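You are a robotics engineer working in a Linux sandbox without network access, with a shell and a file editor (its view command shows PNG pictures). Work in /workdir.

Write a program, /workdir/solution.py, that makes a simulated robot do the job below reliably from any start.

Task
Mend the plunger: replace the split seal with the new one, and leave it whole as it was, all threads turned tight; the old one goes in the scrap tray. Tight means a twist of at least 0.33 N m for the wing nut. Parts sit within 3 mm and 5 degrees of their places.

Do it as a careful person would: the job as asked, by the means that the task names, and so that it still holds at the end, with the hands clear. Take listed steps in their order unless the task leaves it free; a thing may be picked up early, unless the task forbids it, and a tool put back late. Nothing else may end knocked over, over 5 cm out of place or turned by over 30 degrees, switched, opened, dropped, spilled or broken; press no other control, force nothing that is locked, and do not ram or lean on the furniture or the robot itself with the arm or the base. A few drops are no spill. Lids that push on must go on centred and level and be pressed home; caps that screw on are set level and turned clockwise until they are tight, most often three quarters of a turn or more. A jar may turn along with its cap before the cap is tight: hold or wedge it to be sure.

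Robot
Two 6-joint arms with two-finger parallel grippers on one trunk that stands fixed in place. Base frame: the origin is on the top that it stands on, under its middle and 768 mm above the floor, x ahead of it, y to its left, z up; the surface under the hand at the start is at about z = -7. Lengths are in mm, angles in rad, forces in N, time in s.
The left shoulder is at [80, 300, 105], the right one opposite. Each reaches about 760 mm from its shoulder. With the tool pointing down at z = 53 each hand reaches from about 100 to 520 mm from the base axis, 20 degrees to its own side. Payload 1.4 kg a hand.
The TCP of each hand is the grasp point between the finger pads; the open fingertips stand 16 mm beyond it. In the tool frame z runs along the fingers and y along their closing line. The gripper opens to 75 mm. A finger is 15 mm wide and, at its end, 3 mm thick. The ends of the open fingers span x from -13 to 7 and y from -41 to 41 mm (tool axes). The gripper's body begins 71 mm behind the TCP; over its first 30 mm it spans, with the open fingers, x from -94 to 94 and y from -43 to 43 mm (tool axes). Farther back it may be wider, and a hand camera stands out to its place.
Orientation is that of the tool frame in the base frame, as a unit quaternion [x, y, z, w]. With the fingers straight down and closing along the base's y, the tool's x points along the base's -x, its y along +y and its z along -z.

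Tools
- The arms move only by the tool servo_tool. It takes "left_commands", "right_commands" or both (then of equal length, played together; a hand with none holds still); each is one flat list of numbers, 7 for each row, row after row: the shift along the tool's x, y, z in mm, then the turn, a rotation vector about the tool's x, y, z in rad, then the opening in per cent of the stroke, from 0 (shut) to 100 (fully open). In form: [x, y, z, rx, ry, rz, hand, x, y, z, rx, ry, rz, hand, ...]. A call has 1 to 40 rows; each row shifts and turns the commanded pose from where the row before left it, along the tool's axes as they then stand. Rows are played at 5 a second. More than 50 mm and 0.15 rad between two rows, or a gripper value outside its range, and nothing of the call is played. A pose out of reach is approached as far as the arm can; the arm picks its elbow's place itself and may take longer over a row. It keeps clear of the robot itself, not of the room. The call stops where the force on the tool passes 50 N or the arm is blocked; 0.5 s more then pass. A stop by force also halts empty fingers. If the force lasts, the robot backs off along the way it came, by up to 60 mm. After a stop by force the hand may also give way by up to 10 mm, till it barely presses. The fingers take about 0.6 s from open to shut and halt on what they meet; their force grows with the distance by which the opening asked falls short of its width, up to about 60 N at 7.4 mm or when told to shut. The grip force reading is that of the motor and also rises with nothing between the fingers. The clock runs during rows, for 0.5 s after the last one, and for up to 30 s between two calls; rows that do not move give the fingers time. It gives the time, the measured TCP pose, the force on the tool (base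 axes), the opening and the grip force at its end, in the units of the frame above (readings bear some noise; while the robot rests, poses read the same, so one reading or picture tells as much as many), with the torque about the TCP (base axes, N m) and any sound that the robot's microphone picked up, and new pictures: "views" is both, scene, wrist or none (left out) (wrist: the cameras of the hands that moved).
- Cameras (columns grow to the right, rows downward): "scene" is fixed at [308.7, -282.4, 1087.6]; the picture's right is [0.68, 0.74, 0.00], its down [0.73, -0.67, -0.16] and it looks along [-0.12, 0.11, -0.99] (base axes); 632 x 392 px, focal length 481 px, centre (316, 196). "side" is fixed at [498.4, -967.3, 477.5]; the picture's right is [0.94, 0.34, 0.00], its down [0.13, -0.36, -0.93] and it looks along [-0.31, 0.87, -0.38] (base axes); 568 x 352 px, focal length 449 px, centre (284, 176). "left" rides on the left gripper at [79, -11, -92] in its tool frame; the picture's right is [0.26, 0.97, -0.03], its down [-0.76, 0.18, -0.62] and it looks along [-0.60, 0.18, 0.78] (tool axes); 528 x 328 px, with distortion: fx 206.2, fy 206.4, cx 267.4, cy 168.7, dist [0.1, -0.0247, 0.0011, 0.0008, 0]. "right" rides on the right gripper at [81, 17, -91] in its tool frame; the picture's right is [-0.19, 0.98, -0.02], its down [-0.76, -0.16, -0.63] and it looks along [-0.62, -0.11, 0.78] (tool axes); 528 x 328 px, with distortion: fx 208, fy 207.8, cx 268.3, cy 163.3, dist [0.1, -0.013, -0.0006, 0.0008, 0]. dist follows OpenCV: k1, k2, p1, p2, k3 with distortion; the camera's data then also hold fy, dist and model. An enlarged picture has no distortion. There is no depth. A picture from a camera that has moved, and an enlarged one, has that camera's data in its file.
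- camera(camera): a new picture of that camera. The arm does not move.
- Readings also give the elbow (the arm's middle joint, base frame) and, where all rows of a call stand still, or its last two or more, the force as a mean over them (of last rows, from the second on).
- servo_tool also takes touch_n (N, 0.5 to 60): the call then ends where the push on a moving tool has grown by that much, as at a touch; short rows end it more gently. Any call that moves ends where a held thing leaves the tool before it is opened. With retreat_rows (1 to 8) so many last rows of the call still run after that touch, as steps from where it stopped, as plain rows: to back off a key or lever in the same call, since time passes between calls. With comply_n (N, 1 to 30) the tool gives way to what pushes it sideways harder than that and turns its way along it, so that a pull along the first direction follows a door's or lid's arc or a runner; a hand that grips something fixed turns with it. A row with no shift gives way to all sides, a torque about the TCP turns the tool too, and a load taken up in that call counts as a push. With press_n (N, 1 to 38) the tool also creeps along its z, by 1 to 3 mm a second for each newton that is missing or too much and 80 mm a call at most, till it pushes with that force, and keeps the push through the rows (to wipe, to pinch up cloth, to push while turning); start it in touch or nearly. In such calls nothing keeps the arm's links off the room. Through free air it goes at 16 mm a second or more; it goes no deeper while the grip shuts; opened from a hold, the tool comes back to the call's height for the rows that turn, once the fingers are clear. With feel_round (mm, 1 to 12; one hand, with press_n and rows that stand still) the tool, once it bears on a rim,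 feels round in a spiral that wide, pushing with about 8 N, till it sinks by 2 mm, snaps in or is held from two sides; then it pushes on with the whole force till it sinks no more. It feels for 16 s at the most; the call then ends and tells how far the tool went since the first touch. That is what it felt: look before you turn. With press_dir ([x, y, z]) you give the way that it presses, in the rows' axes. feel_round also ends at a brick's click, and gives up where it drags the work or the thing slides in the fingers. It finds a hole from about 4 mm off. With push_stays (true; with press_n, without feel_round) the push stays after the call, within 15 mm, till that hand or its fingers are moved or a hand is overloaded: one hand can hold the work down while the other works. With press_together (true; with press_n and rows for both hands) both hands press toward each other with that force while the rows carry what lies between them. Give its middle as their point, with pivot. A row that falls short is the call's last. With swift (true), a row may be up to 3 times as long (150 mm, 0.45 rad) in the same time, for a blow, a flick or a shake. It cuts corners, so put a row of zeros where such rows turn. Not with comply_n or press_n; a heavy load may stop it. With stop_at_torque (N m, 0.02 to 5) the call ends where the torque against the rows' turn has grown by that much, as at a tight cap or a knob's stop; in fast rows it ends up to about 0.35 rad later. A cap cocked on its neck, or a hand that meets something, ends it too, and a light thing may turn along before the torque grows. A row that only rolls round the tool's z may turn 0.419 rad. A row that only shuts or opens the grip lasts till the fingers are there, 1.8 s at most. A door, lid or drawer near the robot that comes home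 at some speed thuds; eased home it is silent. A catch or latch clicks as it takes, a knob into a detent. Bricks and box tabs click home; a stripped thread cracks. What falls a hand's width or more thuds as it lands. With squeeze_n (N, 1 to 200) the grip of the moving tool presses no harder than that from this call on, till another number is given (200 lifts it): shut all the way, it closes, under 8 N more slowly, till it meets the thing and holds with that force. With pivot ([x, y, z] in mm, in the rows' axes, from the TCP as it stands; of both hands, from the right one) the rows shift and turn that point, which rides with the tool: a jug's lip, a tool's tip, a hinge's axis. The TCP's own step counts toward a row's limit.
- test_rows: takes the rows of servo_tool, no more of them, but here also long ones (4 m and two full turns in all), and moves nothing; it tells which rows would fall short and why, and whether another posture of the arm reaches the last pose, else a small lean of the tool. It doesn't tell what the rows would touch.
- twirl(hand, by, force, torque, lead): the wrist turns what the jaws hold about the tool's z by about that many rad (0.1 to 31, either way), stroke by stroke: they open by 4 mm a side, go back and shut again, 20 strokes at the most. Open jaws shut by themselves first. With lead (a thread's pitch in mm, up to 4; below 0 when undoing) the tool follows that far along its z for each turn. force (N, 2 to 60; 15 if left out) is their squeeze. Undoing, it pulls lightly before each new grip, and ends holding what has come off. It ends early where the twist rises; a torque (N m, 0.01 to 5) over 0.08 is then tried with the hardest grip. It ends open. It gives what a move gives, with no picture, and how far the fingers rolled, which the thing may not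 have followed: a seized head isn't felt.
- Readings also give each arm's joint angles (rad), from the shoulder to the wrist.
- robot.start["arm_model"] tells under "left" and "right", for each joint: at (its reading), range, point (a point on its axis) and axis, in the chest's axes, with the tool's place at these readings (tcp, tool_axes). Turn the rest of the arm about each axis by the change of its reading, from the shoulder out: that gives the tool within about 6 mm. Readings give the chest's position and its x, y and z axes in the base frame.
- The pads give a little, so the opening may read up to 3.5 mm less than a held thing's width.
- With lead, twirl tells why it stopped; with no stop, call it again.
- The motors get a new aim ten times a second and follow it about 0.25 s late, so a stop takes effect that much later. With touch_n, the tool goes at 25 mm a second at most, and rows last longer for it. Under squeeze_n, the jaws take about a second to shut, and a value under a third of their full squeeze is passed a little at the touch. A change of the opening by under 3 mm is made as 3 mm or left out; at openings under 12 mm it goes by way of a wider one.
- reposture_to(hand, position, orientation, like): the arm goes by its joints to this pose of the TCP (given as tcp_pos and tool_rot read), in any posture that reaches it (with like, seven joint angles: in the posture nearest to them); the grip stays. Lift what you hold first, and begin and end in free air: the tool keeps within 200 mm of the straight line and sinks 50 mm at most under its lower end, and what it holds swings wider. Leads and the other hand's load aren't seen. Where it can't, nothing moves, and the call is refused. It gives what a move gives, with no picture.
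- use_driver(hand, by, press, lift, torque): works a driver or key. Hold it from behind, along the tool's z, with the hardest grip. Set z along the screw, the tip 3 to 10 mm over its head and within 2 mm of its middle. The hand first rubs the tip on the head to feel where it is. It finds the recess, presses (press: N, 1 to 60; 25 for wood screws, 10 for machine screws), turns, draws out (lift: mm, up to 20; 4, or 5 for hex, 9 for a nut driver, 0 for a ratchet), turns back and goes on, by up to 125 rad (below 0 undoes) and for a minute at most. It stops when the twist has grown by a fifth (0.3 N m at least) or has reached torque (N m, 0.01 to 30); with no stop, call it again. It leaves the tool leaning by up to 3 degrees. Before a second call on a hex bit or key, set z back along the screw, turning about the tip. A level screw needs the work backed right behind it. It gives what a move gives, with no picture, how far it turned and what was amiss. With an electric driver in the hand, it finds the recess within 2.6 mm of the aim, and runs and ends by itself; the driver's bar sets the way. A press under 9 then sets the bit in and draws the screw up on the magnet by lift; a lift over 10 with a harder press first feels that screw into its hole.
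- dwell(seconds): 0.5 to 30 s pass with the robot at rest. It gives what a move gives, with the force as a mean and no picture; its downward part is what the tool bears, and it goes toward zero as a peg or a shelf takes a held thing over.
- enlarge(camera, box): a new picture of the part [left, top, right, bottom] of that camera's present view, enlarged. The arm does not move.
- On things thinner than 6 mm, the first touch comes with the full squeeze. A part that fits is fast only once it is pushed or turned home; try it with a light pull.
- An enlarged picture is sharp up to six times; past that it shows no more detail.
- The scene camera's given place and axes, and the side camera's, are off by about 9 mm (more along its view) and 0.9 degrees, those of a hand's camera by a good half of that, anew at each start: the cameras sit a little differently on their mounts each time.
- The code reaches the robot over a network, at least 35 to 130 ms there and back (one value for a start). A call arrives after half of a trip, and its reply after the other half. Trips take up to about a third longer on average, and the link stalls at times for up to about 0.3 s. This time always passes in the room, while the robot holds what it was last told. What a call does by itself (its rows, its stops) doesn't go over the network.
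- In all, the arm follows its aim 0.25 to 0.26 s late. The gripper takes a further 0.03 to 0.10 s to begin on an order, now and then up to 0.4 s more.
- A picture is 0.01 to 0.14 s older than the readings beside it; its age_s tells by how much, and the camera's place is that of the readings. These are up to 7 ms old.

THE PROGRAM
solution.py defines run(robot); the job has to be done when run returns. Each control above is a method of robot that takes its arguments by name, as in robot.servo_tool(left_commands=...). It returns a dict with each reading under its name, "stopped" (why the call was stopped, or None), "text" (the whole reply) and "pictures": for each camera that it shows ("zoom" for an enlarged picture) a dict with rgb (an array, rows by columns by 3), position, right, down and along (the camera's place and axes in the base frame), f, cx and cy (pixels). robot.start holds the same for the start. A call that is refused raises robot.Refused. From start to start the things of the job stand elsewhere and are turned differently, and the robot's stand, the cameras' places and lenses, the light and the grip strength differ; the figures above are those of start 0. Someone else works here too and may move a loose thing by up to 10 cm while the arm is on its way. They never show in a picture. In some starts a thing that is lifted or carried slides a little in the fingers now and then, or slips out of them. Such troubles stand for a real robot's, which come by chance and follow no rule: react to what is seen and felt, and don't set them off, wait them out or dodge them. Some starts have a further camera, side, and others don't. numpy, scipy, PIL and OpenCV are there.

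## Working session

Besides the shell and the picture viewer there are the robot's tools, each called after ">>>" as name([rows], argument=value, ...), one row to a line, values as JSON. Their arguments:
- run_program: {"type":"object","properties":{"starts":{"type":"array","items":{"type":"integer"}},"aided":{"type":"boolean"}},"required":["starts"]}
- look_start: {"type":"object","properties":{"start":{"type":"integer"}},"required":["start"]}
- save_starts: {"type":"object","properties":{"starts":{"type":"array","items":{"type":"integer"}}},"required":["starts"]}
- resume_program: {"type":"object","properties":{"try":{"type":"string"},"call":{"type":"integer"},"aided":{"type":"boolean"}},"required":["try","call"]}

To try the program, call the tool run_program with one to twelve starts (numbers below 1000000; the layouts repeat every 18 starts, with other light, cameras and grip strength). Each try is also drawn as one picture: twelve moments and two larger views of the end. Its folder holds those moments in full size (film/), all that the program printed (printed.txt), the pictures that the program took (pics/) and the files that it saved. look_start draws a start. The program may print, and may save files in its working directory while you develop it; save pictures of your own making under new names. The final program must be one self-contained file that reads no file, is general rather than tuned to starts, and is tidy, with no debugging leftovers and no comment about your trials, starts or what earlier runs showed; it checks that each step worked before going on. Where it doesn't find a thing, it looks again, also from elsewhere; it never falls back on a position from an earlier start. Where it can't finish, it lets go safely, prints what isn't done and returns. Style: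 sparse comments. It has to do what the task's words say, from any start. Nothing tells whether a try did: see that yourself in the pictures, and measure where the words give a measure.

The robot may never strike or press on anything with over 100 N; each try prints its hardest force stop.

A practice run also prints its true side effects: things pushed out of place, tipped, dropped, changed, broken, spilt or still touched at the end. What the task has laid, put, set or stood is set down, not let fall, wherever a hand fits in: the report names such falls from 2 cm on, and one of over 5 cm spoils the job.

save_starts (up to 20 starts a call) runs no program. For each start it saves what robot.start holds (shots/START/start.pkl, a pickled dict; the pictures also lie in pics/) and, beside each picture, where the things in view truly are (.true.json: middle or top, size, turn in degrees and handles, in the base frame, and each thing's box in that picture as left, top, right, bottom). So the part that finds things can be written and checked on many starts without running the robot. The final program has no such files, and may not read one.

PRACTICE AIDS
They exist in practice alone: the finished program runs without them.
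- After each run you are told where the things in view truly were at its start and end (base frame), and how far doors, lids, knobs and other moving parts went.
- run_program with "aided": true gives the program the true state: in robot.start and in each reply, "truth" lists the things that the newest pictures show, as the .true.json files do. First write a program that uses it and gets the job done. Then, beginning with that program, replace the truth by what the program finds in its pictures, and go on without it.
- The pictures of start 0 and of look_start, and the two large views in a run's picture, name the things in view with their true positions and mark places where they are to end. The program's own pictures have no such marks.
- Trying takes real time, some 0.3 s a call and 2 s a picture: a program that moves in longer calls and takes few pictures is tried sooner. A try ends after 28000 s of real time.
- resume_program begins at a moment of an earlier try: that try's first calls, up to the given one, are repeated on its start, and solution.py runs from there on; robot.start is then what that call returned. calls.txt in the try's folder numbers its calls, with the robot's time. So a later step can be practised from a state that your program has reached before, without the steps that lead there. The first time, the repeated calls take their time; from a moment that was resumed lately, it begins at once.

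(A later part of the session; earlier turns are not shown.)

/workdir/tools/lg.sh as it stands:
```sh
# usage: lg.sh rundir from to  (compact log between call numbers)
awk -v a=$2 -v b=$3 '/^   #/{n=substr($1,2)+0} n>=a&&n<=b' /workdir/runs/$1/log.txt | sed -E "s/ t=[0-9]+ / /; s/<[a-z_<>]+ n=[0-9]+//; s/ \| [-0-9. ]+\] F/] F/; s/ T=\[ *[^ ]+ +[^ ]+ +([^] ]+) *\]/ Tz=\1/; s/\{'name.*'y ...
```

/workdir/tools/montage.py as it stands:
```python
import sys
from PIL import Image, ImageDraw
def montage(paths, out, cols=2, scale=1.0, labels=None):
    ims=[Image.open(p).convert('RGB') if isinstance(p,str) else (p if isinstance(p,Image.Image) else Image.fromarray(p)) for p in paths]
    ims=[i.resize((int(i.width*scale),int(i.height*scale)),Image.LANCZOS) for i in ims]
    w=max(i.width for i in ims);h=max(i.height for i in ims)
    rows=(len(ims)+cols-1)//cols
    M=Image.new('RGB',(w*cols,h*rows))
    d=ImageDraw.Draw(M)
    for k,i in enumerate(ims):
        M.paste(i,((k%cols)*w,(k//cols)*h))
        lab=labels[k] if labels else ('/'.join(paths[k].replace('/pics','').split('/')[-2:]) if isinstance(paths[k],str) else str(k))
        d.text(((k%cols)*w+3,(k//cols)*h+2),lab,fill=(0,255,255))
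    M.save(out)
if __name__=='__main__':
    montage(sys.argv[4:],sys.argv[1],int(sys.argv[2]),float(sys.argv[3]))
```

>>> run_program(starts=[18,19,20,21,23,25,26,28,30,31,33,35], aided=true)

```text
start 18: the program ran to its end; ended at 1055 s after 649 calls; force stops 0; side effects: pump cup old was dropped, not set down; picture: runs/024_start18/film.png
truly, at the start (base frame, mm): new seal middle [366.0, -375.0, 2.0], turned -122.0 degrees; brass follower middle [306.0, -184.0, 83.0], turned -48.0 degrees; wing nut middle [306.0, -184.0, 109.0], turned 113.0 degrees; split seal middle [306.0, -184.0, 75.0], turned -48.0 degrees; pump scrap top [123.0, -121.0, -3.0], turned -102.0 degrees; soap box middle [339.0, 490.0, 20.0], turned -7.0 degrees; leaflet middle [497.0, -87.0, 115.0], turned -48.0 degrees; mosquito coil box middle [266.0, 573.0, 58.0], turned -1.0 degrees; scrap tray middle [123.0, -121.0, 5.0], turned -102.0 degrees
truly, at the end (base frame, mm): new seal middle [305.0, -184.0, 75.0], turned -79.0 degrees; brass follower middle [305.0, -184.0, 83.0], turned 12.0 degrees; wing nut middle [306.0, -184.0, 107.0], turned 3.0 degrees; split seal middle [119.0, -123.0, 6.0], turned 47.0 degrees; pump scrap top [123.0, -121.0, -3.0], turned -102.0 degrees; scrap tray middle [123.0, -121.0, 5.0], turned -102.0 degrees; soap box middle [339.0, 490.0, 20.0], turned -7.0 degrees; mosquito coil box middle [266.0, 573.0, 58.0], turned -1.0 degrees; leaflet middle [497.0, -87.0, 115.0], turned -48.0 degrees
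The plunger is mended.

start 19: the program ran to its end; ended at 840 s after 511 calls; force stops 0; side effects: none; picture: runs/024_start19/film.png
truly, at the start (base frame, mm): new seal middle [407.0, -273.0, 7.0], turned 110.0 degrees; brass follower middle [330.0, -204.0, 86.0], turned -49.0 degrees; wing nut middle [330.0, -204.0, 112.0], turned -64.0 degrees; split seal middle [330.0, -204.0, 78.0], turned -49.0 degrees; pump scrap top [152.0, -166.0, 2.0], turned -38.0 degrees; soap box middle [494.0, 360.0, 27.0], turned -69.0 degrees; mosquito coil box middle [311.0, 490.0, 58.0], turned -70.0 degrees; leaflet middle [553.0, -62.0, 131.0], turned -44.0 degrees; scrap tray middle [152.0, -166.0, 11.0], turned -38.0 degrees
truly, at the end (base frame, mm): new seal middle [330.0, -205.0, 78.0], turned -148.0 degrees; brass follower middle [330.0, -204.0, 86.0], turned -61.0 degrees; wing nut middle [330.0, -204.0, 109.0], turned -21.0 degrees; split seal middle [151.0, -170.0, 11.0], turned -58.0 degrees; pump scrap top [152.0, -166.0, 2.0], turned -38.0 degrees; soap box middle [494.0, 360.0, 27.0], turned -69.0 degrees; mosquito coil box middle [311.0, 490.0, 58.0], turned -70.0 degrees; scrap tray middle [152.0, -166.0, 11.0], turned -38.0 degrees; leaflet middle [553.0, -62.0, 131.0], turned -44.0 degrees
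The plunger is mended.

start 20: the program ran to its end; ended at 905 s after 475 calls; force stops 0; side effects: none; picture: runs/024_start20/film.png
truly, at the start (base frame, mm): new seal middle [223.0, -180.0, 4.0], turned -10.0 degrees; brass follower middle [212.0, -70.0, 77.0], turned -93.0 degrees; wing nut middle [212.0, -70.0, 99.0], turned -93.0 degrees; split seal middle [212.0, -70.0, 70.0], turned -93.0 degrees; pump scrap top [321.0, -75.0, 0.0], turned -95.0 degrees; pump barrel middle [509.0, -465.0, 140.0], turned -136.0 degrees; leaflet middle [512.0, -70.0, 133.0], turned -94.0 degrees; scrap tray middle [321.0, -75.0, 8.0], turned -95.0 degrees; soap box middle [655.0, 285.0, 24.0], turned -49.0 degrees; mosquito coil box middle [669.0, 434.0, 15.0], turned -56.0 degrees
truly, at the end (base frame, mm): new seal middle [212.0, -70.0, 70.0], turned 169.0 degrees; brass follower middle [212.0, -70.0, 77.0], turned -94.0 degrees; wing nut middle [212.0, -70.0, 99.0], turned 50.0 degrees; split seal middle [324.0, -77.0, 8.0], turned -94.0 degrees; pump scrap top [321.0, -75.0, 0.0], turned -95.0 degrees; scrap tray middle [321.0, -75.0, 8.0], turned -95.0 degrees; soap box middle [655.0, 285.0, 24.0], turned -49.0 degrees; leaflet middle [512.0, -70.0, 133.0], turned -94.0 degrees; mosquito coil box middle [669.0, 434.0, 15.0], turned -56.0 degrees; pump barrel middle [509.0, -465.0, 140.0], turned -136.0 degrees
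The plunger is mended.

start 21: the program ran to its end; ended at 809 s after 448 calls; force stops 0; side effects: pump cup old was dropped, not set down; picture: runs/024_start21/film.png
truly, at the start (base frame, mm): new seal middle [255.0, -337.0, 4.0], turned -86.0 degrees; brass follower middle [333.0, -260.0, 96.0], turned -43.0 degrees; wing nut middle [333.0, -260.0, 123.0], turned -43.0 degrees; split seal middle [333.0, -260.0, 86.0], turned -43.0 degrees; pump scrap top [179.0, -171.0, -1.0], turned -23.0 degrees; soap box middle [405.0, 308.0, 26.0], turned -91.0 degrees; leaflet middle [536.0, -181.0, 130.0], turned -35.0 degrees; mosquito coil box middle [201.0, 444.0, 68.0], turned -56.0 degrees; scrap tray middle [179.0, -171.0, 8.0], turned -23.0 degrees
truly, at the end (base frame, mm): new seal middle [333.0, -260.0, 86.0], turned -1.0 degrees; brass follower middle [333.0, -260.0, 96.0], turned -40.0 degrees; wing nut middle [333.0, -260.0, 123.0], turned 91.0 degrees; split seal middle [177.0, -171.0, 8.0], turned 26.0 degrees; pump scrap top [179.0, -171.0, -1.0], turned -23.0 degrees; soap box middle [405.0, 308.0, 26.0], turned -91.0 degrees; mosquito coil box middle [201.0, 444.0, 68.0], turned -56.0 degrees; scrap tray middle [179.0, -171.0, 8.0], turned -23.0 degrees; leaflet middle [536.0, -181.0, 130.0], turned -35.0 degrees
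The plunger is mended.

start 23: the program ran to its end; ended at 526 s after 326 calls; force stops 0; side effects: none; picture: runs/024_start23/film.png
truly, at the start (base frame, mm): new seal middle [408.0, -297.0, 1.0], turned 65.0 degrees; brass follower middle [337.0, -205.0, 83.0], turned -46.0 degrees; wing nut middle [337.0, -205.0, 107.0], turned 31.0 degrees; split seal middle [337.0, -205.0, 74.0], turned -46.0 degrees; pump scrap top [185.0, -127.0, -3.0], turned -13.0 degrees; soap box middle [415.0, 374.0, 26.0], turned 3.0 degrees; mosquito coil box middle [303.0, 506.0, 59.0], turned -83.0 degrees; leaflet middle [550.0, -96.0, 132.0], turned -34.0 degrees; scrap tray middle [185.0, -127.0, 7.0], turned -13.0 degrees
truly, at the end (base frame, mm): new seal middle [469.0, -203.0, 1.0], turned 118.0 degrees; brass follower middle [239.0, -299.0, 6.0], turned -69.0 degrees; wing nut middle [300.0, -389.0, 3.0], turned -20.0 degrees; split seal middle [180.0, -127.0, 6.0], turned -12.0 degrees; pump scrap top [185.0, -127.0, -3.0], turned -13.0 degrees; soap box middle [415.0, 374.0, 26.0], turned 3.0 degrees; scrap tray middle [185.0, -127.0, 7.0], turned -13.0 degrees; mosquito coil box middle [303.0, 506.0, 59.0], turned -83.0 degrees; leaflet middle [660.0, -13.0, 132.0], turned -54.0 degrees
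Gave up, because the new seal is not where it should lie. Not done: fit the new seal, put the follower back, screw the wing nut tight, withdraw the hand.

start 25: the program ran to its end; ended at 986 s after 532 calls; force stops 0; side effects: pump nut was dropped, not set down; picture: runs/024_start25/film.png
truly, at the start (base frame, mm): new seal middle [200.0, -369.0, 0.0], turned 62.0 degrees; brass follower middle [201.0, -237.0, 68.0], turned -95.0 degrees; wing nut middle [201.0, -237.0, 90.0], turned 130.0 degrees; split seal middle [201.0, -237.0, 61.0], turned -95.0 degrees; pump scrap top [143.0, -47.0, -4.0], turned -74.0 degrees; leaflet middle [515.0, -340.0, 108.0], turned -110.0 degrees; mosquito coil box middle [706.0, 285.0, 48.0], turned -96.0 degrees; soap box middle [636.0, 110.0, 18.0], turned -67.0 degrees; scrap tray middle [143.0, -47.0, 4.0], turned -74.0 degrees; pump barrel middle [570.0, -699.0, 120.0], turned -93.0 degrees
truly, at the end (base frame, mm): new seal middle [201.0, -236.0, 62.0], turned 31.0 degrees; brass follower middle [202.0, -237.0, 69.0], turned 124.0 degrees; wing nut middle [214.0, -511.0, 1.0], turned -52.0 degrees; split seal middle [144.0, -49.0, 4.0], turned -47.0 degrees; pump scrap top [141.0, -45.0, -4.0], turned -74.0 degrees; mosquito coil box middle [706.0, 285.0, 48.0], turned -96.0 degrees; soap box middle [636.0, 110.0, 18.0], turned -67.0 degrees; pump barrel middle [570.0, -699.0, 120.0], turned -93.0 degrees; leaflet middle [626.0, -340.0, 108.0], turned -98.0 degrees; scrap tray middle [141.0, -45.0, 4.0], turned -74.0 degrees
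Gave up, because the place is out of the arm's reach. Not done: screw the wing nut tight, withdraw the hand.

start 26: the program ran to its end; ended at 692 s after 375 calls; force stops 0; side effects: none; picture: runs/024_start26/film.png
truly, at the start (base frame, mm): new seal middle [353.0, 37.0, -1.0], turned 58.0 degrees; brass follower middle [194.0, 238.0, 71.0], turned -87.0 degrees; wing nut middle [194.0, 238.0, 93.0], turned -89.0 degrees; split seal middle [194.0, 238.0, 63.0], turned -87.0 degrees; pump scrap top [92.0, 470.0, -5.0], turned -126.0 degrees; leaflet middle [412.0, 318.0, 107.0], turned -98.0 degrees; pump barrel middle [485.0, -124.0, 110.0], turned -124.0 degrees; scrap tray middle [92.0, 470.0, 2.0], turned -126.0 degrees; soap box middle [615.0, 553.0, 17.0], turned -131.0 degrees
truly, at the end (base frame, mm): new seal middle [195.0, 239.0, 63.0], turned 26.0 degrees; brass follower middle [194.0, 239.0, 71.0], turned -31.0 degrees; wing nut middle [194.0, 238.0, 92.0], turned -53.0 degrees; split seal middle [94.0, 468.0, 3.0], turned 124.0 degrees; pump scrap top [92.0, 470.0, -5.0], turned -126.0 degrees; scrap tray middle [92.0, 470.0, 2.0], turned -126.0 degrees; pump barrel middle [485.0, -124.0, 110.0], turned -124.0 degrees; leaflet middle [412.0, 318.0, 107.0], turned -98.0 degrees
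The plunger is mended.

start 28: the program ran to its end; ended at 836 s after 484 calls; force stops 0; side effects: none; picture: runs/024_start28/film.png
truly, at the start (base frame, mm): new seal middle [366.0, -232.0, 4.0], turned 133.0 degrees; brass follower middle [294.0, -154.0, 78.0], turned -46.0 degrees; wing nut middle [294.0, -154.0, 102.0], turned 113.0 degrees; split seal middle [294.0, -154.0, 70.0], turned -46.0 degrees; pump scrap top [226.0, 89.0, 0.0], turned -3.0 degrees; soap box middle [407.0, 404.0, 48.0], turned -111.0 degrees; scrap tray middle [226.0, 89.0, 9.0], turned -3.0 degrees; leaflet middle [555.0, -41.0, 129.0], turned -48.0 degrees; mosquito coil box middle [238.0, 596.0, 16.0], turned -38.0 degrees
truly, at the end (base frame, mm): new seal middle [294.0, -154.0, 70.0], turned 172.0 degrees; brass follower middle [294.0, -154.0, 78.0], turned -47.0 degrees; wing nut middle [294.0, -154.0, 100.0], turned -78.0 degrees; split seal middle [228.0, 90.0, 8.0], turned 4.0 degrees; pump scrap top [226.0, 89.0, 0.0], turned -3.0 degrees; soap box middle [407.0, 404.0, 48.0], turned -111.0 degrees; scrap tray middle [226.0, 89.0, 9.0], turned -3.0 degrees; mosquito coil box middle [238.0, 596.0, 16.0], turned -38.0 degrees; leaflet middle [555.0, -41.0, 129.0], turned -48.0 degrees
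The plunger is mended.

start 30: the program ran to its end; ended at 831 s after 476 calls; force stops 0; side effects: none; picture: runs/024_start30/film.png
truly, at the start (base frame, mm): new seal middle [153.0, -182.0, 7.0], turned -8.0 degrees; brass follower middle [103.0, -88.0, 79.0], turned 96.0 degrees; wing nut middle [103.0, -88.0, 101.0], turned 96.0 degrees; split seal middle [103.0, -88.0, 72.0], turned 96.0 degrees; pump scrap top [186.0, -391.0, 2.0], turned 118.0 degrees; scrap tray middle [186.0, -391.0, 10.0], turned 118.0 degrees
truly, at the end (base frame, mm): new seal middle [103.0, -89.0, 72.0], turned 95.0 degrees; brass follower middle [103.0, -89.0, 80.0], turned 92.0 degrees; wing nut middle [103.0, -88.0, 101.0], turned -104.0 degrees; split seal middle [191.0, -392.0, 10.0], turned 28.0 degrees; scrap tray middle [186.0, -394.0, 10.0], turned 118.0 degrees
The plunger is mended.

start 31: the program ran to its end; ended at 1561 s after 1304 calls; force stops 0; side effects: none; picture: runs/024_start31/film.png
truly, at the start (base frame, mm): new seal middle [212.0, 9.0, 7.0], turned -5.0 degrees; brass follower middle [235.0, 165.0, 78.0], turned -131.0 degrees; wing nut middle [235.0, 165.0, 101.0], turned 7.0 degrees; split seal middle [235.0, 165.0, 71.0], turned -131.0 degrees; pump scrap top [329.0, 282.0, 3.0], turned -106.0 degrees; scrap tray middle [329.0, 282.0, 11.0], turned -106.0 degrees; leaflet middle [419.0, 50.0, 120.0], turned -129.0 degrees; pump barrel middle [206.0, -398.0, 125.0], turned 134.0 degrees; soap box middle [778.0, 162.0, 42.0], turned -19.0 degrees
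truly, at the end (base frame, mm): new seal middle [235.0, 166.0, 71.0], turned 136.0 degrees; brass follower middle [366.0, 457.0, 16.0], turned 116.0 degrees; wing nut middle [268.0, 468.0, 9.0], turned 41.0 degrees; split seal middle [338.0, 298.0, 11.0], turned -93.0 degrees; pump scrap top [335.0, 294.0, 3.0], turned -111.0 degrees; scrap tray middle [335.0, 294.0, 11.0], turned -111.0 degrees; pump barrel middle [206.0, -398.0, 125.0], turned 134.0 degrees; leaflet middle [419.0, 50.0, 120.0], turned -129.0 degrees
Gave up, because the arm was stopped on its way (stopped in row 1 (left hand): the held thing left the tool; the commanded pose is now the measured one). Not done: put the follower back, screw the wing nut tight, withdraw the hand.

start 33: the program ran to its end; ended at 549 s after 326 calls; force stops 0; side effects: pump cup old was dropped, not set down; picture: runs/024_start33/film.png
truly, at the start (base frame, mm): new seal middle [282.0, 64.0, 0.0], turned -24.0 degrees; brass follower middle [347.0, 213.0, 81.0], turned -135.0 degrees; wing nut middle [347.0, 213.0, 106.0], turned -57.0 degrees; split seal middle [347.0, 213.0, 72.0], turned -135.0 degrees; pump scrap top [456.0, 494.0, -5.0], turned -158.0 degrees; pump barrel middle [244.0, -425.0, 120.0], turned 144.0 degrees; scrap tray middle [456.0, 494.0, 5.0], turned -158.0 degrees; leaflet middle [625.0, 84.0, 125.0], turned -125.0 degrees
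truly, at the end (base frame, mm): new seal middle [282.0, 64.0, 0.0], turned -24.0 degrees; brass follower middle [289.0, 362.0, 4.0], turned -102.0 degrees; wing nut middle [155.0, 44.0, 1.0], turned 108.0 degrees; split seal middle [475.0, 235.0, 0.0], turned -79.0 degrees; pump scrap top [451.0, 491.0, -5.0], turned -158.0 degrees; scrap tray middle [451.0, 491.0, 6.0], turned -158.0 degrees; pump barrel middle [244.0, -425.0, 120.0], turned 144.0 degrees; leaflet middle [625.0, 84.0, 125.0], turned -125.0 degrees
Gave up, because the split seal is not where it should lie. Not done: put the split seal in the scrap tray, fit the new seal, put the follower back, screw the wing nut tight, withdraw the hand.

start 35: the program ran to its end; ended at 680 s after 410 calls; force stops 0; side effects: none; picture: runs/024_start35/film.png
truly, at the start (base frame, mm): new seal middle [521.0, -282.0, 7.0], turned -89.0 degrees; brass follower middle [407.0, -257.0, 85.0], turned -39.0 degrees; wing nut middle [407.0, -257.0, 110.0], turned -91.0 degrees; split seal middle [407.0, -257.0, 77.0], turned -39.0 degrees; pump scrap top [151.0, -115.0, 3.0], turned -42.0 degrees; soap box middle [365.0, 350.0, 26.0], turned -34.0 degrees; mosquito coil box middle [217.0, 463.0, 58.0], turned -1.0 degrees; leaflet middle [640.0, -71.0, 130.0], turned -37.0 degrees; scrap tray middle [151.0, -115.0, 11.0], turned -42.0 degrees
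truly, at the end (base frame, mm): new seal middle [407.0, -258.0, 77.0], turned -31.0 degrees; brass follower middle [407.0, -257.0, 85.0], turned -45.0 degrees; wing nut middle [407.0, -257.0, 108.0], turned -78.0 degrees; split seal middle [149.0, -113.0, 11.0], turned 19.0 degrees; pump scrap top [146.0, -114.0, 3.0], turned -41.0 degrees; soap box middle [365.0, 350.0, 26.0], turned -34.0 degrees; mosquito coil box middle [217.0, 463.0, 58.0], turned -1.0 degrees; scrap tray middle [146.0, -114.0, 11.0], turned -41.0 degrees; leaflet middle [640.0, -71.0, 130.0], turned -37.0 degrees
The plunger is mended.
```

```bash
cd /workdir && for d in runs/024_*; do echo "== $d"; grep -E "TROUBLE|DROP|clings 0\.[6-9]|clings 1" $d/log.txt | sed 's/TROUBLE the/!/; s/; the commanded.*//' | uniq -c | cut -c5-110 | head -14; done
```

```text
== runs/024_start18
  1 DROP follower [ -0.72  -0.88 115.72]
  1 DROP follower [ -65.24 -117.35  176.07]
  1 ! follower has slipped
  1 DROP split seal [-182.31   61.12  171.68]
  1 ! split seal has slipped
  2 ! split seal is not where it should lie
  1 DROP split seal [-138.37  -23.83  122.29]
  1 ! split seal has slipped
  1 DROP wing nut [  0.57   0.02 131.96]
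== runs/024_start19
  1 DROP wing nut [ -17.22 -193.08  148.99]
  1 ! wing nut has slipped
  1 DROP wing nut [ -20.59 -196.27   33.47]
  1 ! wing nut has slipped
  1 DROP follower [  0.59   0.05 148.52]
  1 ! follower has slipped
  1 DROP follower [ -0.66  -0.45 105.1 ]
  1 DROP new seal [ -0.84  -1.02 138.3 ]
  1 ! new seal has slipped
== runs/024_start20
  1 DROP wing nut [  42.17 -226.53   23.79]
  1 ! arm was stopped on its way (stopped in row 26 (right hand): the held thing left the tool
  1 DROP wing nut [  39.28 -225.54   27.8 ]
  1 ! wing nut has slipped
== runs/024_start21
  1 DROP follower [ -0.14  -0.09 127.04]
  1 DROP split seal [-157.58   88.62  175.45]
  1 ! split seal has slipped
  1 DROP follower [  43.55 -184.22   36.92]
  1 DROP wing nut [  0.48  -0.09 141.94]
== runs/024_start23
  1 DROP follower [ -0.09  -0.39 117.49]
  1 ! new seal is not where it should lie
  1 DROP new seal [ 40.92  -8.6  176.19]
  1 ! new seal has slipped
  6 ! new seal is not where it should lie
== runs/024_start25
  1 DROP wing nut [  12.58 -279.27   35.1 ]
  1 ! wing nut has slipped
  1 DROP split seal [-58.   191.36  26.43]
  1 DROP follower [137.07  88.87 165.33]
  1 ! follower has slipped
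  1 DROP follower [ -1.33  -0.5  117.15]
  1 ! follower has slipped
  1 DROP wing nut [  13.57 -273.34  145.05]
  1 ! wing nut has slipped
  6 ! wing nut is not where it should lie
  1 ! place is out of the arm's reach
== runs/024_start26
  1 DROP follower [ -0.39   0.23 100.29]
  1 DROP new seal [ 111.24 -163.61  207.16]
  1 ! new seal has slipped
  1 DROP new seal [ 0.21 -0.02 85.83]
== runs/024_start28
  1 DROP wing nut [  35.79 -200.6   150.64]
  1 ! wing nut has slipped
  1 DROP wing nut [  35.9  -200.32   41.82]
  1 ! wing nut has slipped
  1 DROP split seal [-66.11 249.89  25.09]
  1 DROP new seal [ 70.35 -80.17  81.69]
  1 ! new seal has slipped
  1 DROP follower [-134.97   88.21   29.88]
  1 DROP follower [ -0.84  -0.11 113.29]
  1 ! follower has slipped
== runs/024_start30
  1 DROP follower [  0.28  -0.45 107.58]
  1 ! follower has slipped
  1 DROP follower [ -0.03  -0.07 109.76]
  1 ! wing nut does not go onto the stud
  1 DROP wing nut [  0.01   0.2  123.73]
  1 DROP wing nut [  0.14   0.18 123.12]
  1 ! wing nut does not go onto the stud
== runs/024_start31
  1 DROP wing nut [ 32.03 306.09  26.81]
  1 ! wing nut has slipped
  1 DROP follower [-0.51 -1.02 95.24]
  1 ! arm was stopped on its way (stopped in row 5 (left hand): the held thing left the tool
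  1 DROP follower [137.58 201.12  92.29]
  1 ! follower has slipped
  1 ! arm was stopped on its way (stopped in row 5 (left hand): the held thing left the tool
  1 DROP new seal [ -10.15 -134.22  148.66]
  1 ! new seal has slipped
  3 ! follower cannot be stood up
  1 ! arm was stopped on its way (stopped in row 8 (left hand): the held thing left the tool
  3 ! follower cannot be stood up
  1 ! arm was stopped on its way (stopped in row 1 (left hand): the held thing left the tool
== runs/024_start33
  1 clings 0.97 TRUE [349.0, 213.0, 129.0] t0 TRUE [349.0, 213.0, 137.0] t0
  1 DROP split seal [ 46.68  64.7  172.26]
  1 ! split seal has slipped
  7 ! split seal is not where it should lie
== runs/024_start35
  1 DROP wing nut [ -1.41   0.78 135.03]
  2 ! wing nut has slipped
```

```bash
cd /workdir && cat > tools/ev.sh <<'EOF'
# ev.sh RUN from to : events only (with call numbers)
awk -v a=$2 -v b=$3 '/^   #/{n=substr($1,2)+0; next} n>=a&&n<=b{print n, $0}' /workdir/runs/$1/log.txt | sed -E 's/(\[|[ -])([0-9]+)\.[0-9]*(\]| +-?[0-9]+\.[0-9]*\]| +-?[0-9]+\.[0-9]* +-?[0-9]+\.[0-9]* *\])/\1\2\3/g; s/\.0([],])/\1/g; s/recognise /rec /; s/HandCamera/hand/; s/ +/ /g' | cut -c1-${4:-150}
EOF
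sh tools/ev.sh 024_start33 170 260 | head -50
```

```text
172 held follower [-0.1 -0.1 -0.3 | -0 1.1 -0] tilt 1 0.87 TRUE [348, 214, 133] t1
172 clings 0.32 TRUE [347, 214, 97] t10 TRUE [348, 214, 133] t1
172 choose [280 363.21 23.9 ] 0 420 60
172 park lean 59.99999999999999 room [ 92.08 100.15 80.51 101.19 117.01 85.59 79.97 79.93 79.42 78 77.44 71.42]
172 travel [280 363.21 48.9 ] 183 23
184 rec hand follower [280 363.65 4.79] tilt 0 0.76 0.76 TRUE [289, 362, 4] t0
184 STEP put the split seal in the scrap tray
184 choose [339 213.14 131.43] 0 0 15
184 travel [339 213.14 131.43] 162 16
188 inspect split seal on the post [-1.2 -0.7 -0.2 | -0 -0.1 -0.1] 0.87 0.92 off seat [0.1 -0.0 24.8 | -7 -1.5 -0] tilt 8 TRUE [347, 214, 97] t10
197 held split seal [-0.5 -0.6 -0.5 | -0 -0.8 0.8] tilt 8 0.90 TRUE [346, 214, 130] t8
197 choose [445 490.9 15.17] -75 293 15
197 travel [445 490.9 85.17] 151 21
201 DROP split seal [ 46 64.7 172.26]
203 tray [449 496.67 -7.58] 24.0 (126, 102) 0.9703013978178511
203 choose [450 494.71 15.17] -75 292 15
203 travel [450 494.71 63.17] 18 3
210 TROUBLE the split seal has slipped
214 choose [246 522.25 173.42] 0 255 38
214 travel [246 522.04 173.42] 114 19
217 rec Scene split seal [493 479.97 19.15] tilt 63 0.24 0.64 TRUE [475, 235, 0] t0
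217 rec Scene split seal [386 442.9 16.1 ] tilt 78 0.23 0.55 TRUE [475, 235, 0] t0
217 rec Scene split seal [454 534.97 22.33] tilt 68 0.28 0.69 TRUE [475, 235, 0] t0
217 rec Scene split seal [280 361.01 16.01] tilt 131 0.23 0.00 TRUE [475, 235, 0] t0
217 rec Scene split seal [508 606.95 -0.3 ] tilt 0 0.04 0.04 TRUE [475, 235, 0] t0
217 rec Scene split seal [218 598. 8.83] tilt 25 0.09 0.21 TRUE [475, 235, 0] t0
217 choose [451 541.92 32. ] -100 1261 42
217 travel [450 541.19 81.71] 213 24
227 rec hand split seal [426 549.53 17.43] tilt 133 0.24 0.61 TRUE [475, 235, 0] t0
227 TROUBLE the split seal is not where it should lie
230 choose [246 522.25 173.42] 0 247 38
230 travel [246 522.04 173.42] 150 25
233 rec Scene split seal [493 480.23 18.67] tilt 62 0.24 0.64 TRUE [475, 235, 0] t0
233 rec Scene split seal [386 442.83 16.22] tilt 78 0.25 0.56 TRUE [475, 235, 0] t0
233 rec Scene split seal [455 536.27 24.84] tilt 112 0.28 0.72 TRUE [475, 235, 0] t0
233 rec Scene split seal [451 539.93 13.09] tilt 111 0.31 0.75 TRUE [475, 235, 0] t0
233 rec Scene split seal [490 537.61 12.19] tilt 89 0.15 0.52 TRUE [475, 235, 0] t0
233 rec Scene split seal [405 688.56 18.79] tilt 68 0.01 0.31 TRUE [475, 235, 0] t0
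233 choose [455 531.83 20.39] 80 2159 42
233 travel [455 531.83 70.06] 191 20
243 rec hand split seal [465 544.08 9.98] tilt 41 0.17 0.43 TRUE [475, 235, 0] t0
243 TROUBLE the split seal is not where it should lie
246 choose [246 522.25 173.42] 0 269 38
246 travel [246 522.04 173.42] 138 23
249 rec Scene split seal [493 479.8 19.27] tilt 64 0.22 0.62 TRUE [475, 235, 0] t0
249 rec Scene split seal [386 442.69 16.71] tilt 78 0.24 0.56 TRUE [475, 235, 0] t0
249 rec Scene split seal [454 534.21 22.81] tilt 69 0.28 0.72 TRUE [475, 235, 0] t0
249 rec Scene split seal [452 539.8 13.66] tilt 111 0.32 0.74 TRUE [475, 235, 0] t0
249 rec Scene split seal [571 623.28 14.83] tilt 73 0.07 0.41 TRUE [475, 235, 0] t0
249 rec Scene split seal [494 569.11 18.52] tilt 104 0.19 0.51 TRUE [475, 235, 0] t0
```

```bash
cd /workdir && sh tools/lg.sh 024_start33 199 211 200; python3 tools/montage.py view/m.png 4 0.7 $(ls runs/024_start33/v*_2[123][0-9]_*.jpg | head -8); grep -n "DROP new" -B3 runs/024_start23/log.txt | cut -c1-30; grep -n "DROP wing" -B3 runs/024_start25/log.txt | cut -c1-30 | tail -4
```

```text
 #201 travel p=[385.9 277.8 164.7] roll=-23 err=[-0.8 -1.3 0.5] F=[-5.2 1.2 -3.5] Tz=-0.01 w=49.3 g=36.0 
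DROP split seal [ 46.68 64.7 172.26]
 #202 travel p=[385.8 279.4 164.9] roll=-23 err=[-0.9 0.3 0.7] F=[-1.5 -0.7 -1.3] Tz=-0.02 w=59.2 g=0.0 heard: thud
 #203 travel p=[446.2 490.1 83.9] roll=-75 err=[0.9 -1.0 -1.3] F=[ 2.1 -0.3 0.7] Tz=0.02 w=0.0 g=14.9 
tray [449.56 496.67 -7.58] 24.0 (126, 102) 0.97
choose [450.23 494.71 15.17] -75 292 15
travel [450.23 494.71 63.17] 18 3
 #207 travel p=[450.8 494.1 68.6] roll=-75 err=[0.5 -0.7 5.5] F=[1.7 0.9 0.7] Tz=0.01 w=0.0 g=14.3 
 #208 lower p=[450.3 495.8 23.2] roll=-75 err=[0.1 1.0 1.1] F=[ 0. -0.2 0.9] Tz=0. w=0.0 g=14.7 
 #209 settle p=[450.3 496. 23.3] roll=-75 err=[0.1 1.2 1.2] F=[ 0.5 -0.3 0.5] Tz=0.01 w=0.0 g=14.3 
 #210 lower p=[450.4 495.8 14.1] roll=-75 err=[0.1 1.0 2.1] F=[0.1 0.3 0.5] Tz=-0.02 w=0.0 g=14.6 
TROUBLE the split seal has slipped
 #211 recover p=[449.7 496.2 12.9] roll=-75 err=[-0.7 0.4 -1.2] F=[1.5 0.7 0.3] Tz=0.03 w=0.0 g=14.9 
233-choose [ 346.93 -206.5   1
234-travel [ 346.93 -206.5   1
235-   #218 t=362 travel<centr
236:DROP new seal [ 40.92  -8.
342-choose [ 212.15 -234.47  1
343-travel [ 212.15 -234.47  1
344-   #318 t=490 travel<centr
345:DROP wing nut [  13.57 -27
```

View /workdir/view/m.png

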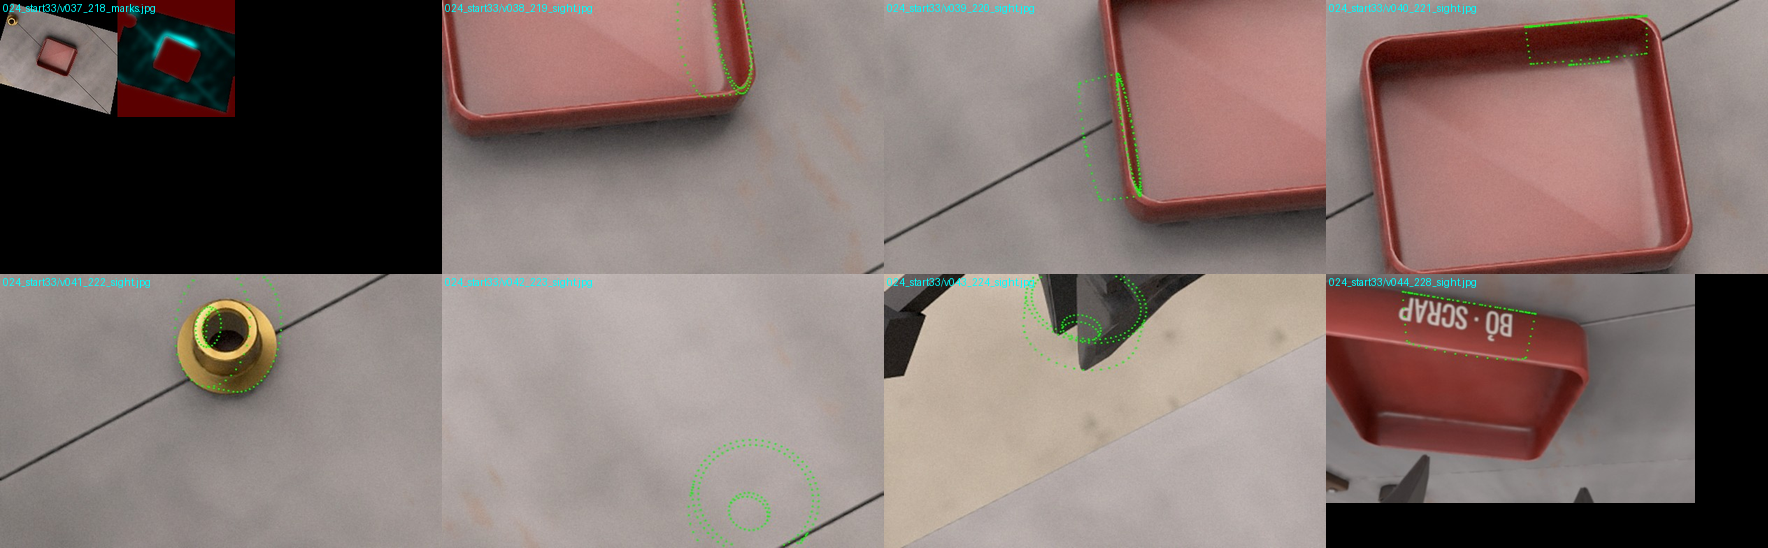

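```bash
cd /workdir && sh tools/ev.sh 024_start23 218 262 130 | head -32; echo; sh tools/ev.sh 024_start25 318 385 130 | head -44
```

```text
218 DROP new seal [ 40 -8.6 176.19]
220 TROUBLE the new seal has slipped
225 choose [ 347 -206.51 159.26] 45 42 15
225 travel [ 346 -206.6 159.26] 54 9
228 inspect new seal on the post [-0.2 0.0 -0.6 | 0 -0.2 -0.1] 0.93 0.25 off seat [-0.0 -0.0 2.7 | -0 -0.0 0] tilt 0 TRUE [469, -2
228 choose [ 332 -399.19 180.06] 0 345 38
228 travel [ 331 -398.61 179.97] 66 11
232 rec Scene new seal [ 477 -206.04 2.59] tilt 174 0.37 0.76 TRUE [469, -203, 1] t180
232 rec Scene new seal [ 511 -165.23 25.69] tilt 72 0.28 0.56 TRUE [469, -203, 1] t180
232 rec Scene new seal [ 351 -212.59 16.77] tilt 20 0.11 0.25 TRUE [469, -203, 1] t180
232 rec Scene new seal [ 308 -210.42 36.46] tilt 87 0.04 0.62 TRUE [469, -203, 1] t180
232 rec Scene new seal [ 323 -225.76 23.95] tilt 91 0.05 0.67 TRUE [469, -203, 1] t180
232 rec Scene new seal [ 350 -211.99 26.69] tilt 21 0.19 0.27 TRUE [469, -203, 1] t180
232 rec Scene new seal [403 -92.74 24.83] tilt 77 0.34 0.67 TRUE [469, -203, 1] t180
232 rec Scene new seal [377 -81.91 24.7 ] tilt 95 0.16 0.51 TRUE [469, -203, 1] t180
232 rec Scene new seal [465 -3.37 26.04] tilt 74 0.37 0.80 TRUE [469, -203, 1] t180
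232 choose [461 -6.48 34.64] 5 191858 25
232 travel [461 -6.48 85.96] 715831 30
245 rec hand new seal [496 20.8 26.71] tilt 71 0.29 0.53 TRUE [469, -203, 1] t180
245 TROUBLE the new seal is not where it should lie
248 choose [ 345 -249.64 180.06] 0 433 38
248 travel [ 344 -249.93 179.97] 441434 30
251 rec Scene new seal [456 -27.27 25.93] tilt 80 0.28 0.62 TRUE [469, -203, 1] t180
251 rec Scene new seal [541 62.21 25.32] tilt 70 0.25 0.69 TRUE [469, -203, 1] t180
251 rec Scene new seal [ 557 -114. 22.1 ] tilt 103 0.39 0.69 TRUE [469, -203, 1] t180
251 rec Scene new seal [540 62.97 25.37] tilt 70 0.36 0.68 TRUE [469, -203, 1] t180
251 rec Scene new seal [540 62.94 25.65] tilt 69 0.32 0.72 TRUE [469, -203, 1] t180
251 choose [549 67.28 33.42] -10 207520 25
251 travel [532 54.68 86.77] 690711 36
260 rec hand new seal [540 62.94 25.65] tilt 69 0.00 0.00 TRUE [469, -203, 1] t180
260 TROUBLE the new seal is not where it should lie

318 DROP wing nut [ 13 -273.34 145.05]
320 TROUBLE the wing nut has slipped
325 choose [ 212 -235.16 135.25] 0 53 15
325 travel [ 212 -235.16 135.25] 102 17
328 inspect wing nut on the post [-0.6 -0.1 -0.2 | -0 -0.4 -0.3] 0.86 0.43 off seat [0.0 0.0 0.0 | -0 0.1 52.8] tilt 0 TRUE [214, 
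328 choose [ 60 -590.1 175.19] 0 763 38
328 travel [ 60 -588.71 175.13] 144 24
332 rec Scene wing nut [ 437 -442.33 5.46] tilt 0 0.66 0.66 TRUE [214, -511, 1] t0
332 rec Scene wing nut [ 87 -179.46 13.82] tilt 85 0.27 0.37 TRUE [214, -511, 1] t0
332 rec Scene wing nut [ 216 -196.42 11.58] tilt 0 0.00 0.00 TRUE [214, -511, 1] t0
332 rec Scene wing nut [ 251 -238.58 2.67] tilt 0 0.00 0.00 TRUE [214, -511, 1] t0
332 rec Scene wing nut [ 203 -215.2 14.53] tilt 80 0.29 0.69 TRUE [214, -511, 1] t0
332 rec Scene wing nut [ 209 -273.9 11.58] tilt 0 0.00 0.00 TRUE [214, -511, 1] t0
332 rec Scene wing nut [ 246 -185.54 3.76] tilt 86 0.24 0.53 TRUE [214, -511, 1] t0
332 rec Scene wing nut [ 180 -268.95 13.58] tilt 86 0.28 0.51 TRUE [214, -511, 1] t0
332 rec Scene wing nut [ 98 -58.92 13.49] tilt 90 0.41 0.51 TRUE [214, -511, 1] t0
332 choose [ 205 -212.14 25.02] -36 15426 33
332 travel [ 205 -212.14 68.62] 8784 28
356 rec hand wing nut [ 203 -216.44 14.71] tilt 80 0.37 0.37 TRUE [214, -511, 1] t0
356 TROUBLE the wing nut is not where it should lie
359 choose [ 60 -590.1 175.19] 0 775 38
359 travel [ 60 -588.71 175.13] 163 27
362 rec Scene wing nut [ 41 -10.57 3.72] tilt 83 0.36 0.55 TRUE [214, -511, 1] t0
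362 rec Scene wing nut [ 88 -179.01 13.05] tilt 89 0.27 0.41 TRUE [214, -511, 1] t0
362 rec Scene wing nut [ 203 -215.61 14.59] tilt 80 0.29 0.73 TRUE [214, -511, 1] t0
362 rec Scene wing nut [ 216 -196.42 11.58] tilt 0 0.00 0.00 TRUE [214, -511, 1] t0
362 rec Scene wing nut [ 251 -238.58 2.67] tilt 0 0.00 0.00 TRUE [214, -511, 1] t0
362 rec Scene wing nut [ 209 -273.9 11.58] tilt 0 0.00 0.00 TRUE [214, -511, 1] t0
362 rec Scene wing nut [ 177 -283.57 13.96] tilt 82 0.22 0.52 TRUE [214, -511, 1] t0
362 rec Scene wing nut [ 99 -54.9 13.02] tilt 90 0.43 0.53 TRUE [214, -511, 1] t0
362 rec Scene wing nut [ 246 -185.25 3.6 ] tilt 87 0.36 0.50 TRUE [214, -511, 1] t0
362 choose [ 205 -212.3 25.02] -35 27495 34
362 travel [ 205 -212.3 68.5 ] 35012 24
```

```bash
cd /workdir && grep -n "STEP put the follower back" -B4 runs/024_start31/log.txt | cut -c1-30;  sh tools/ev.sh 024_start31 140 215 135 | grep -v travel| head -24; echo;  sh tools/ev.sh 024_start31 290 440 135 | grep -v travel | head -40
```

```text
399-choose [235.31 168.3  125.
400-travel [235.31 168.3  125.
401-   #373 t=561 travel<over_
402-inspect new seal on the po
403:STEP put the follower back
141 rec hand wing nut [262 479.73 7.89] tilt 2 0.80 0.85 TRUE [265, 476, 9] t0
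141 choose [262 479.52 17.27] -4 374 6
150 held wing nut [0.3 -0.3 0.8 | -0 -0.4 0.4] tilt 1 0.96 TRUE [262, 474, 28] t1
150 choose [267 473.81 19.22] 0 450 60
150 park lean 59.99999999999999 room [ 95.26 91.22 102.67 87.46 90.67 108.4 86. 88.49 111.54 73 78.7 95.26]
161 rec hand wing nut [264 472.13 7.97] tilt 3 0.79 0.84 TRUE [268, 468, 9] t0
161 STEP take the follower off
161 choose [235 168.3 125.39] 0 12 15
165 inspect follower on the post [-0.3 -0.5 -0.3 | -0 -0.1 -0.1] 0.93 0.95 off seat [-0.0 0.0 0.5 | 0 -0.0 -0] tilt 0 TRUE [235, 165, 7
171 DROP follower [-0 -1.02 95.24]
175 held follower [0.1 0.4 -0.3 | 0 0.3 0] tilt 1 0.87 TRUE [237, 164, 125] t1
175 clings 0.25 TRUE [235, 166, 76] t11 TRUE [237, 164, 125] t1
175 choose [369 464.51 31.12] 0 564 60
175 park lean 59.99999999999999 room [ 85.93 71.91 83.32 107.25 122.45 117.77 81.1 116.76 80.83 66 78.14 66.96]
180 TROUBLE the arm was stopped on its way (stopped in row 5 (left hand): the held thing left the tool; the commanded pose is now the m
184 choose [235 168.3 151.56] 0 0 15
187 inspect follower on the post [0.2 -0.7 -0.7 | 0 -0.2 0] 0.79 0.31 off seat [-0.0 -0.0 5.6 | -0 -0.0 0] tilt 0 TRUE [310, 215, 11] t
187 choose [ 60 100. 182.53] 0 301 38
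191 rec Scene follower [376 100.65 21.63] tilt 88 0.37 0.64 TRUE [310, 215, 11] t0
191 rec Scene follower [309 217.2 16.41] tilt 1 0.87 0.87 TRUE [310, 215, 11] t0
191 choose [309 216.97 34.11] 38 457 164
197 rec hand follower [308 217.17 11.54] tilt 1 0.82 0.88 TRUE [310, 215, 11] t0
197 choose [308 216.98 29.23] 39 1084 164
203 held follower [-0.4 0.3 -0.3 | 0 0.5 0.1] tilt 1 0.89 TRUE [311, 216, 33] t0

300 rec hand split seal [334 299.99 11.43] tilt 0 0.94 0.94 TRUE [338, 298, 11] t0
300 in tray 25 [0 0.65]
300 STEP fit the new seal
300 choose [211 10.21 20.74] -111 653 130
305 rec hand new seal [211 8.62 11.21] tilt 1 0.90 0.90 TRUE [212, 9, 7] t0
305 choose [209 9.18 22.81] -129 658 129
309 rec hand new seal [211 7.91 12.2 ] tilt 0 0.95 0.95 TRUE [212, 9, 7] t0
309 choose [211 8. 24.03] -108 652 130
313 rec hand new seal [212 9.2 11.15] tilt 1 0.89 0.89 TRUE [212, 9, 7] t0
313 choose [212 9.33 22.98] -113 680 129
320 held new seal [-1.0 0.1 0.6 | -0 0.2 -0] tilt 0 0.93 TRUE [211, 12, 28] t0
320 choose [234 168.59 125.98] 0 0 15
324 DROP new seal [ -10 -134.22 148.66]
326 TROUBLE the new seal has slipped
331 choose [235 168.3 143.13] 0 0 15
334 inspect new seal on the post [-0.1 -0.0 -0.7 | -0 -0.3 0] 0.85 0.20 off seat [-0.0 0.0 0.9 | -0 0.0 0] tilt 0 TRUE [223, 31, 7] t0
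334 choose [260 300. 182.53] 0 262 38
338 rec Scene new seal [222 31.31 15.39] tilt 1 1.00 1.00 TRUE [223, 31, 7] t0
338 choose [222 31.17 27.22] -109 436 130
344 rec hand new seal [223 30.87 11.43] tilt 0 0.94 0.94 TRUE [223, 31, 7] t0
344 choose [223 30.81 23.26] -104 526 128
356 held new seal [-0.6 -0.6 -0.2 | -1 -0.1 0] tilt 1 0.88 TRUE [222, 32, 30] t0
356 choose [234 168.9 128.98] 0 0 15
360 inspect new seal in the hand [-0.3 -0.6 -0.3 | -0 -0.4 -0.1] 0.91 0.78 off seat [0.6 1.7 51.4 | 0 0.7 77.2] tilt 0 TRUE [237, 167, 
367 pushed -0.3367989685050006 14.924028591815357 [ 1 -1.9 10.8]
370 choose [235 168.3 125.39] 0 1 15
373 inspect new seal on the post [-0.1 -1.1 -0.6 | 0 -0.0 -0.3] 0.85 0.93 off seat [0.0 0.0 0.0 | -0 -0.0 0] tilt 0 TRUE [235, 166, 71]
373 STEP put the follower back
373 choose [367 465.69 27.61] -1 1527 25
377 rec hand follower [370 466.89 14.14] tilt 111 0.79 0.86 TRUE [373, 464, 16] t110
377 choose [364 464.05 27.79] -1 1545 25
384 held follower [0.3 0.9 1.3 | 0 -0.9 -0.8] tilt 94 0.83 TRUE [373, 466, 36] t110
384 choose [360 459.67 29.84] 0 564 60
384 park lean 9.0 room [ 85.93 71.91 83.32 107.25 122.45 117.77 81.1 116.76 80.83 66 78.14 66.96]
396 rec hand follower [374 467.59 14.03] tilt 111 0.32 0.89 TRUE [374, 463, 16] t110
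396 choose [369 464.74 27.66] -1 1533 25
400 rec hand follower [371 466.39 14.33] tilt 111 0.78 0.87 TRUE [374, 463, 16] t110
400 choose [365 463.54 27.95] -1 1545 25
407 held follower [0.4 0.8 1.0 | 0 -0.8 -1] tilt 94 0.85 TRUE [375, 465, 33] t110
407 choose [359 459.27 31.28] 0 564 60
```

```bash
cd /workdir && sh tools/ev.sh 024_start31 204 299 135 | grep -vE "travel|park lean"| head -30; python3 tools/montage.py view/m.png 3 0.8 $(ls runs/024_start31/v*_3[789][0-9]_{sight,held}.jpg 2>/dev/null| head -3)
```

```text
208 DROP follower [137 201.12 92.29]
213 TROUBLE the follower has slipped
217 choose [246 522.15 182.53] 0 274 38
220 rec Scene follower [400 433.87 17.73] tilt 111 0.20 0.78 TRUE [400, 429, 16] t110
220 rec Scene follower [344 377.97 25.82] tilt 64 0.15 0.56 TRUE [400, 429, 16] t110
220 rec Scene follower [397 318.5 23.21] tilt 89 0.26 0.59 TRUE [400, 429, 16] t110
220 rec Scene follower [353 520.24 21.8 ] tilt 103 0.12 0.31 TRUE [400, 429, 16] t110
220 rec Scene follower [271 462.28 19.34] tilt 124 0.22 0.00 TRUE [400, 429, 16] t110
220 choose [402 436.56 30.18] 28 1361 25
229 rec hand follower [400 432.62 15.07] tilt 112 0.87 0.87 TRUE [400, 429, 16] t110
229 choose [403 435.78 27.97] 28 1430 25
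236 held follower [-0.8 0.3 0.3 | -0 0.2 0.2] tilt 83 0.92 TRUE [394, 428, 32] t109
236 clings 0.41 TRUE [235, 166, 75] t10 TRUE [395, 428, 33] t109
236 choose [377 468.65 31.51] 0 564 60
241 TROUBLE the arm was stopped on its way (stopped in row 5 (left hand): the held thing left the tool; the commanded pose is now the m
245 choose [246 522.15 182.53] 0 290 38
248 rec Scene follower [363 421.32 21.17] tilt 110 0.26 0.95 TRUE [363, 418, 16] t110
248 choose [358 419.9 34.45] -7 1479 25
253 rec hand follower [360 421.3 14.83] tilt 111 0.79 0.86 TRUE [363, 418, 16] t110
253 choose [354 419.86 28.19] -7 1536 25
260 held follower [0.5 0.5 0.3 | 0 -0.6 -0.9] tilt 90 0.80 TRUE [365, 420, 35] t109
260 clings 0.52 TRUE [235, 166, 75] t10 TRUE [365, 420, 35] t109
260 choose [359 459.25 32.49] 0 564 60
273 rec hand follower [372 468.55 14.05] tilt 111 0.37 0.85 TRUE [373, 464, 16] t110
273 STEP put the split seal in the scrap tray
273 choose [235 168.3 125.39] 0 12 15
277 inspect split seal on the post [0.1 -0.3 -0.6 | -0 0.1 0] 0.90 0.96 off seat [-0.2 -0.5 4.1 | -9 -5.0 0.5] tilt 11 TRUE [235, 166, 
283 held split seal [-0.8 -0.2 0.8 | 0 0.7 -0.6] tilt 10 0.93 TRUE [235, 166, 117] t10
283 choose [332 286.2 22.53] 0 217 15
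287 tray [334 302.41 1.53] 69.0 (135, 99) 0.6440915569663048
```

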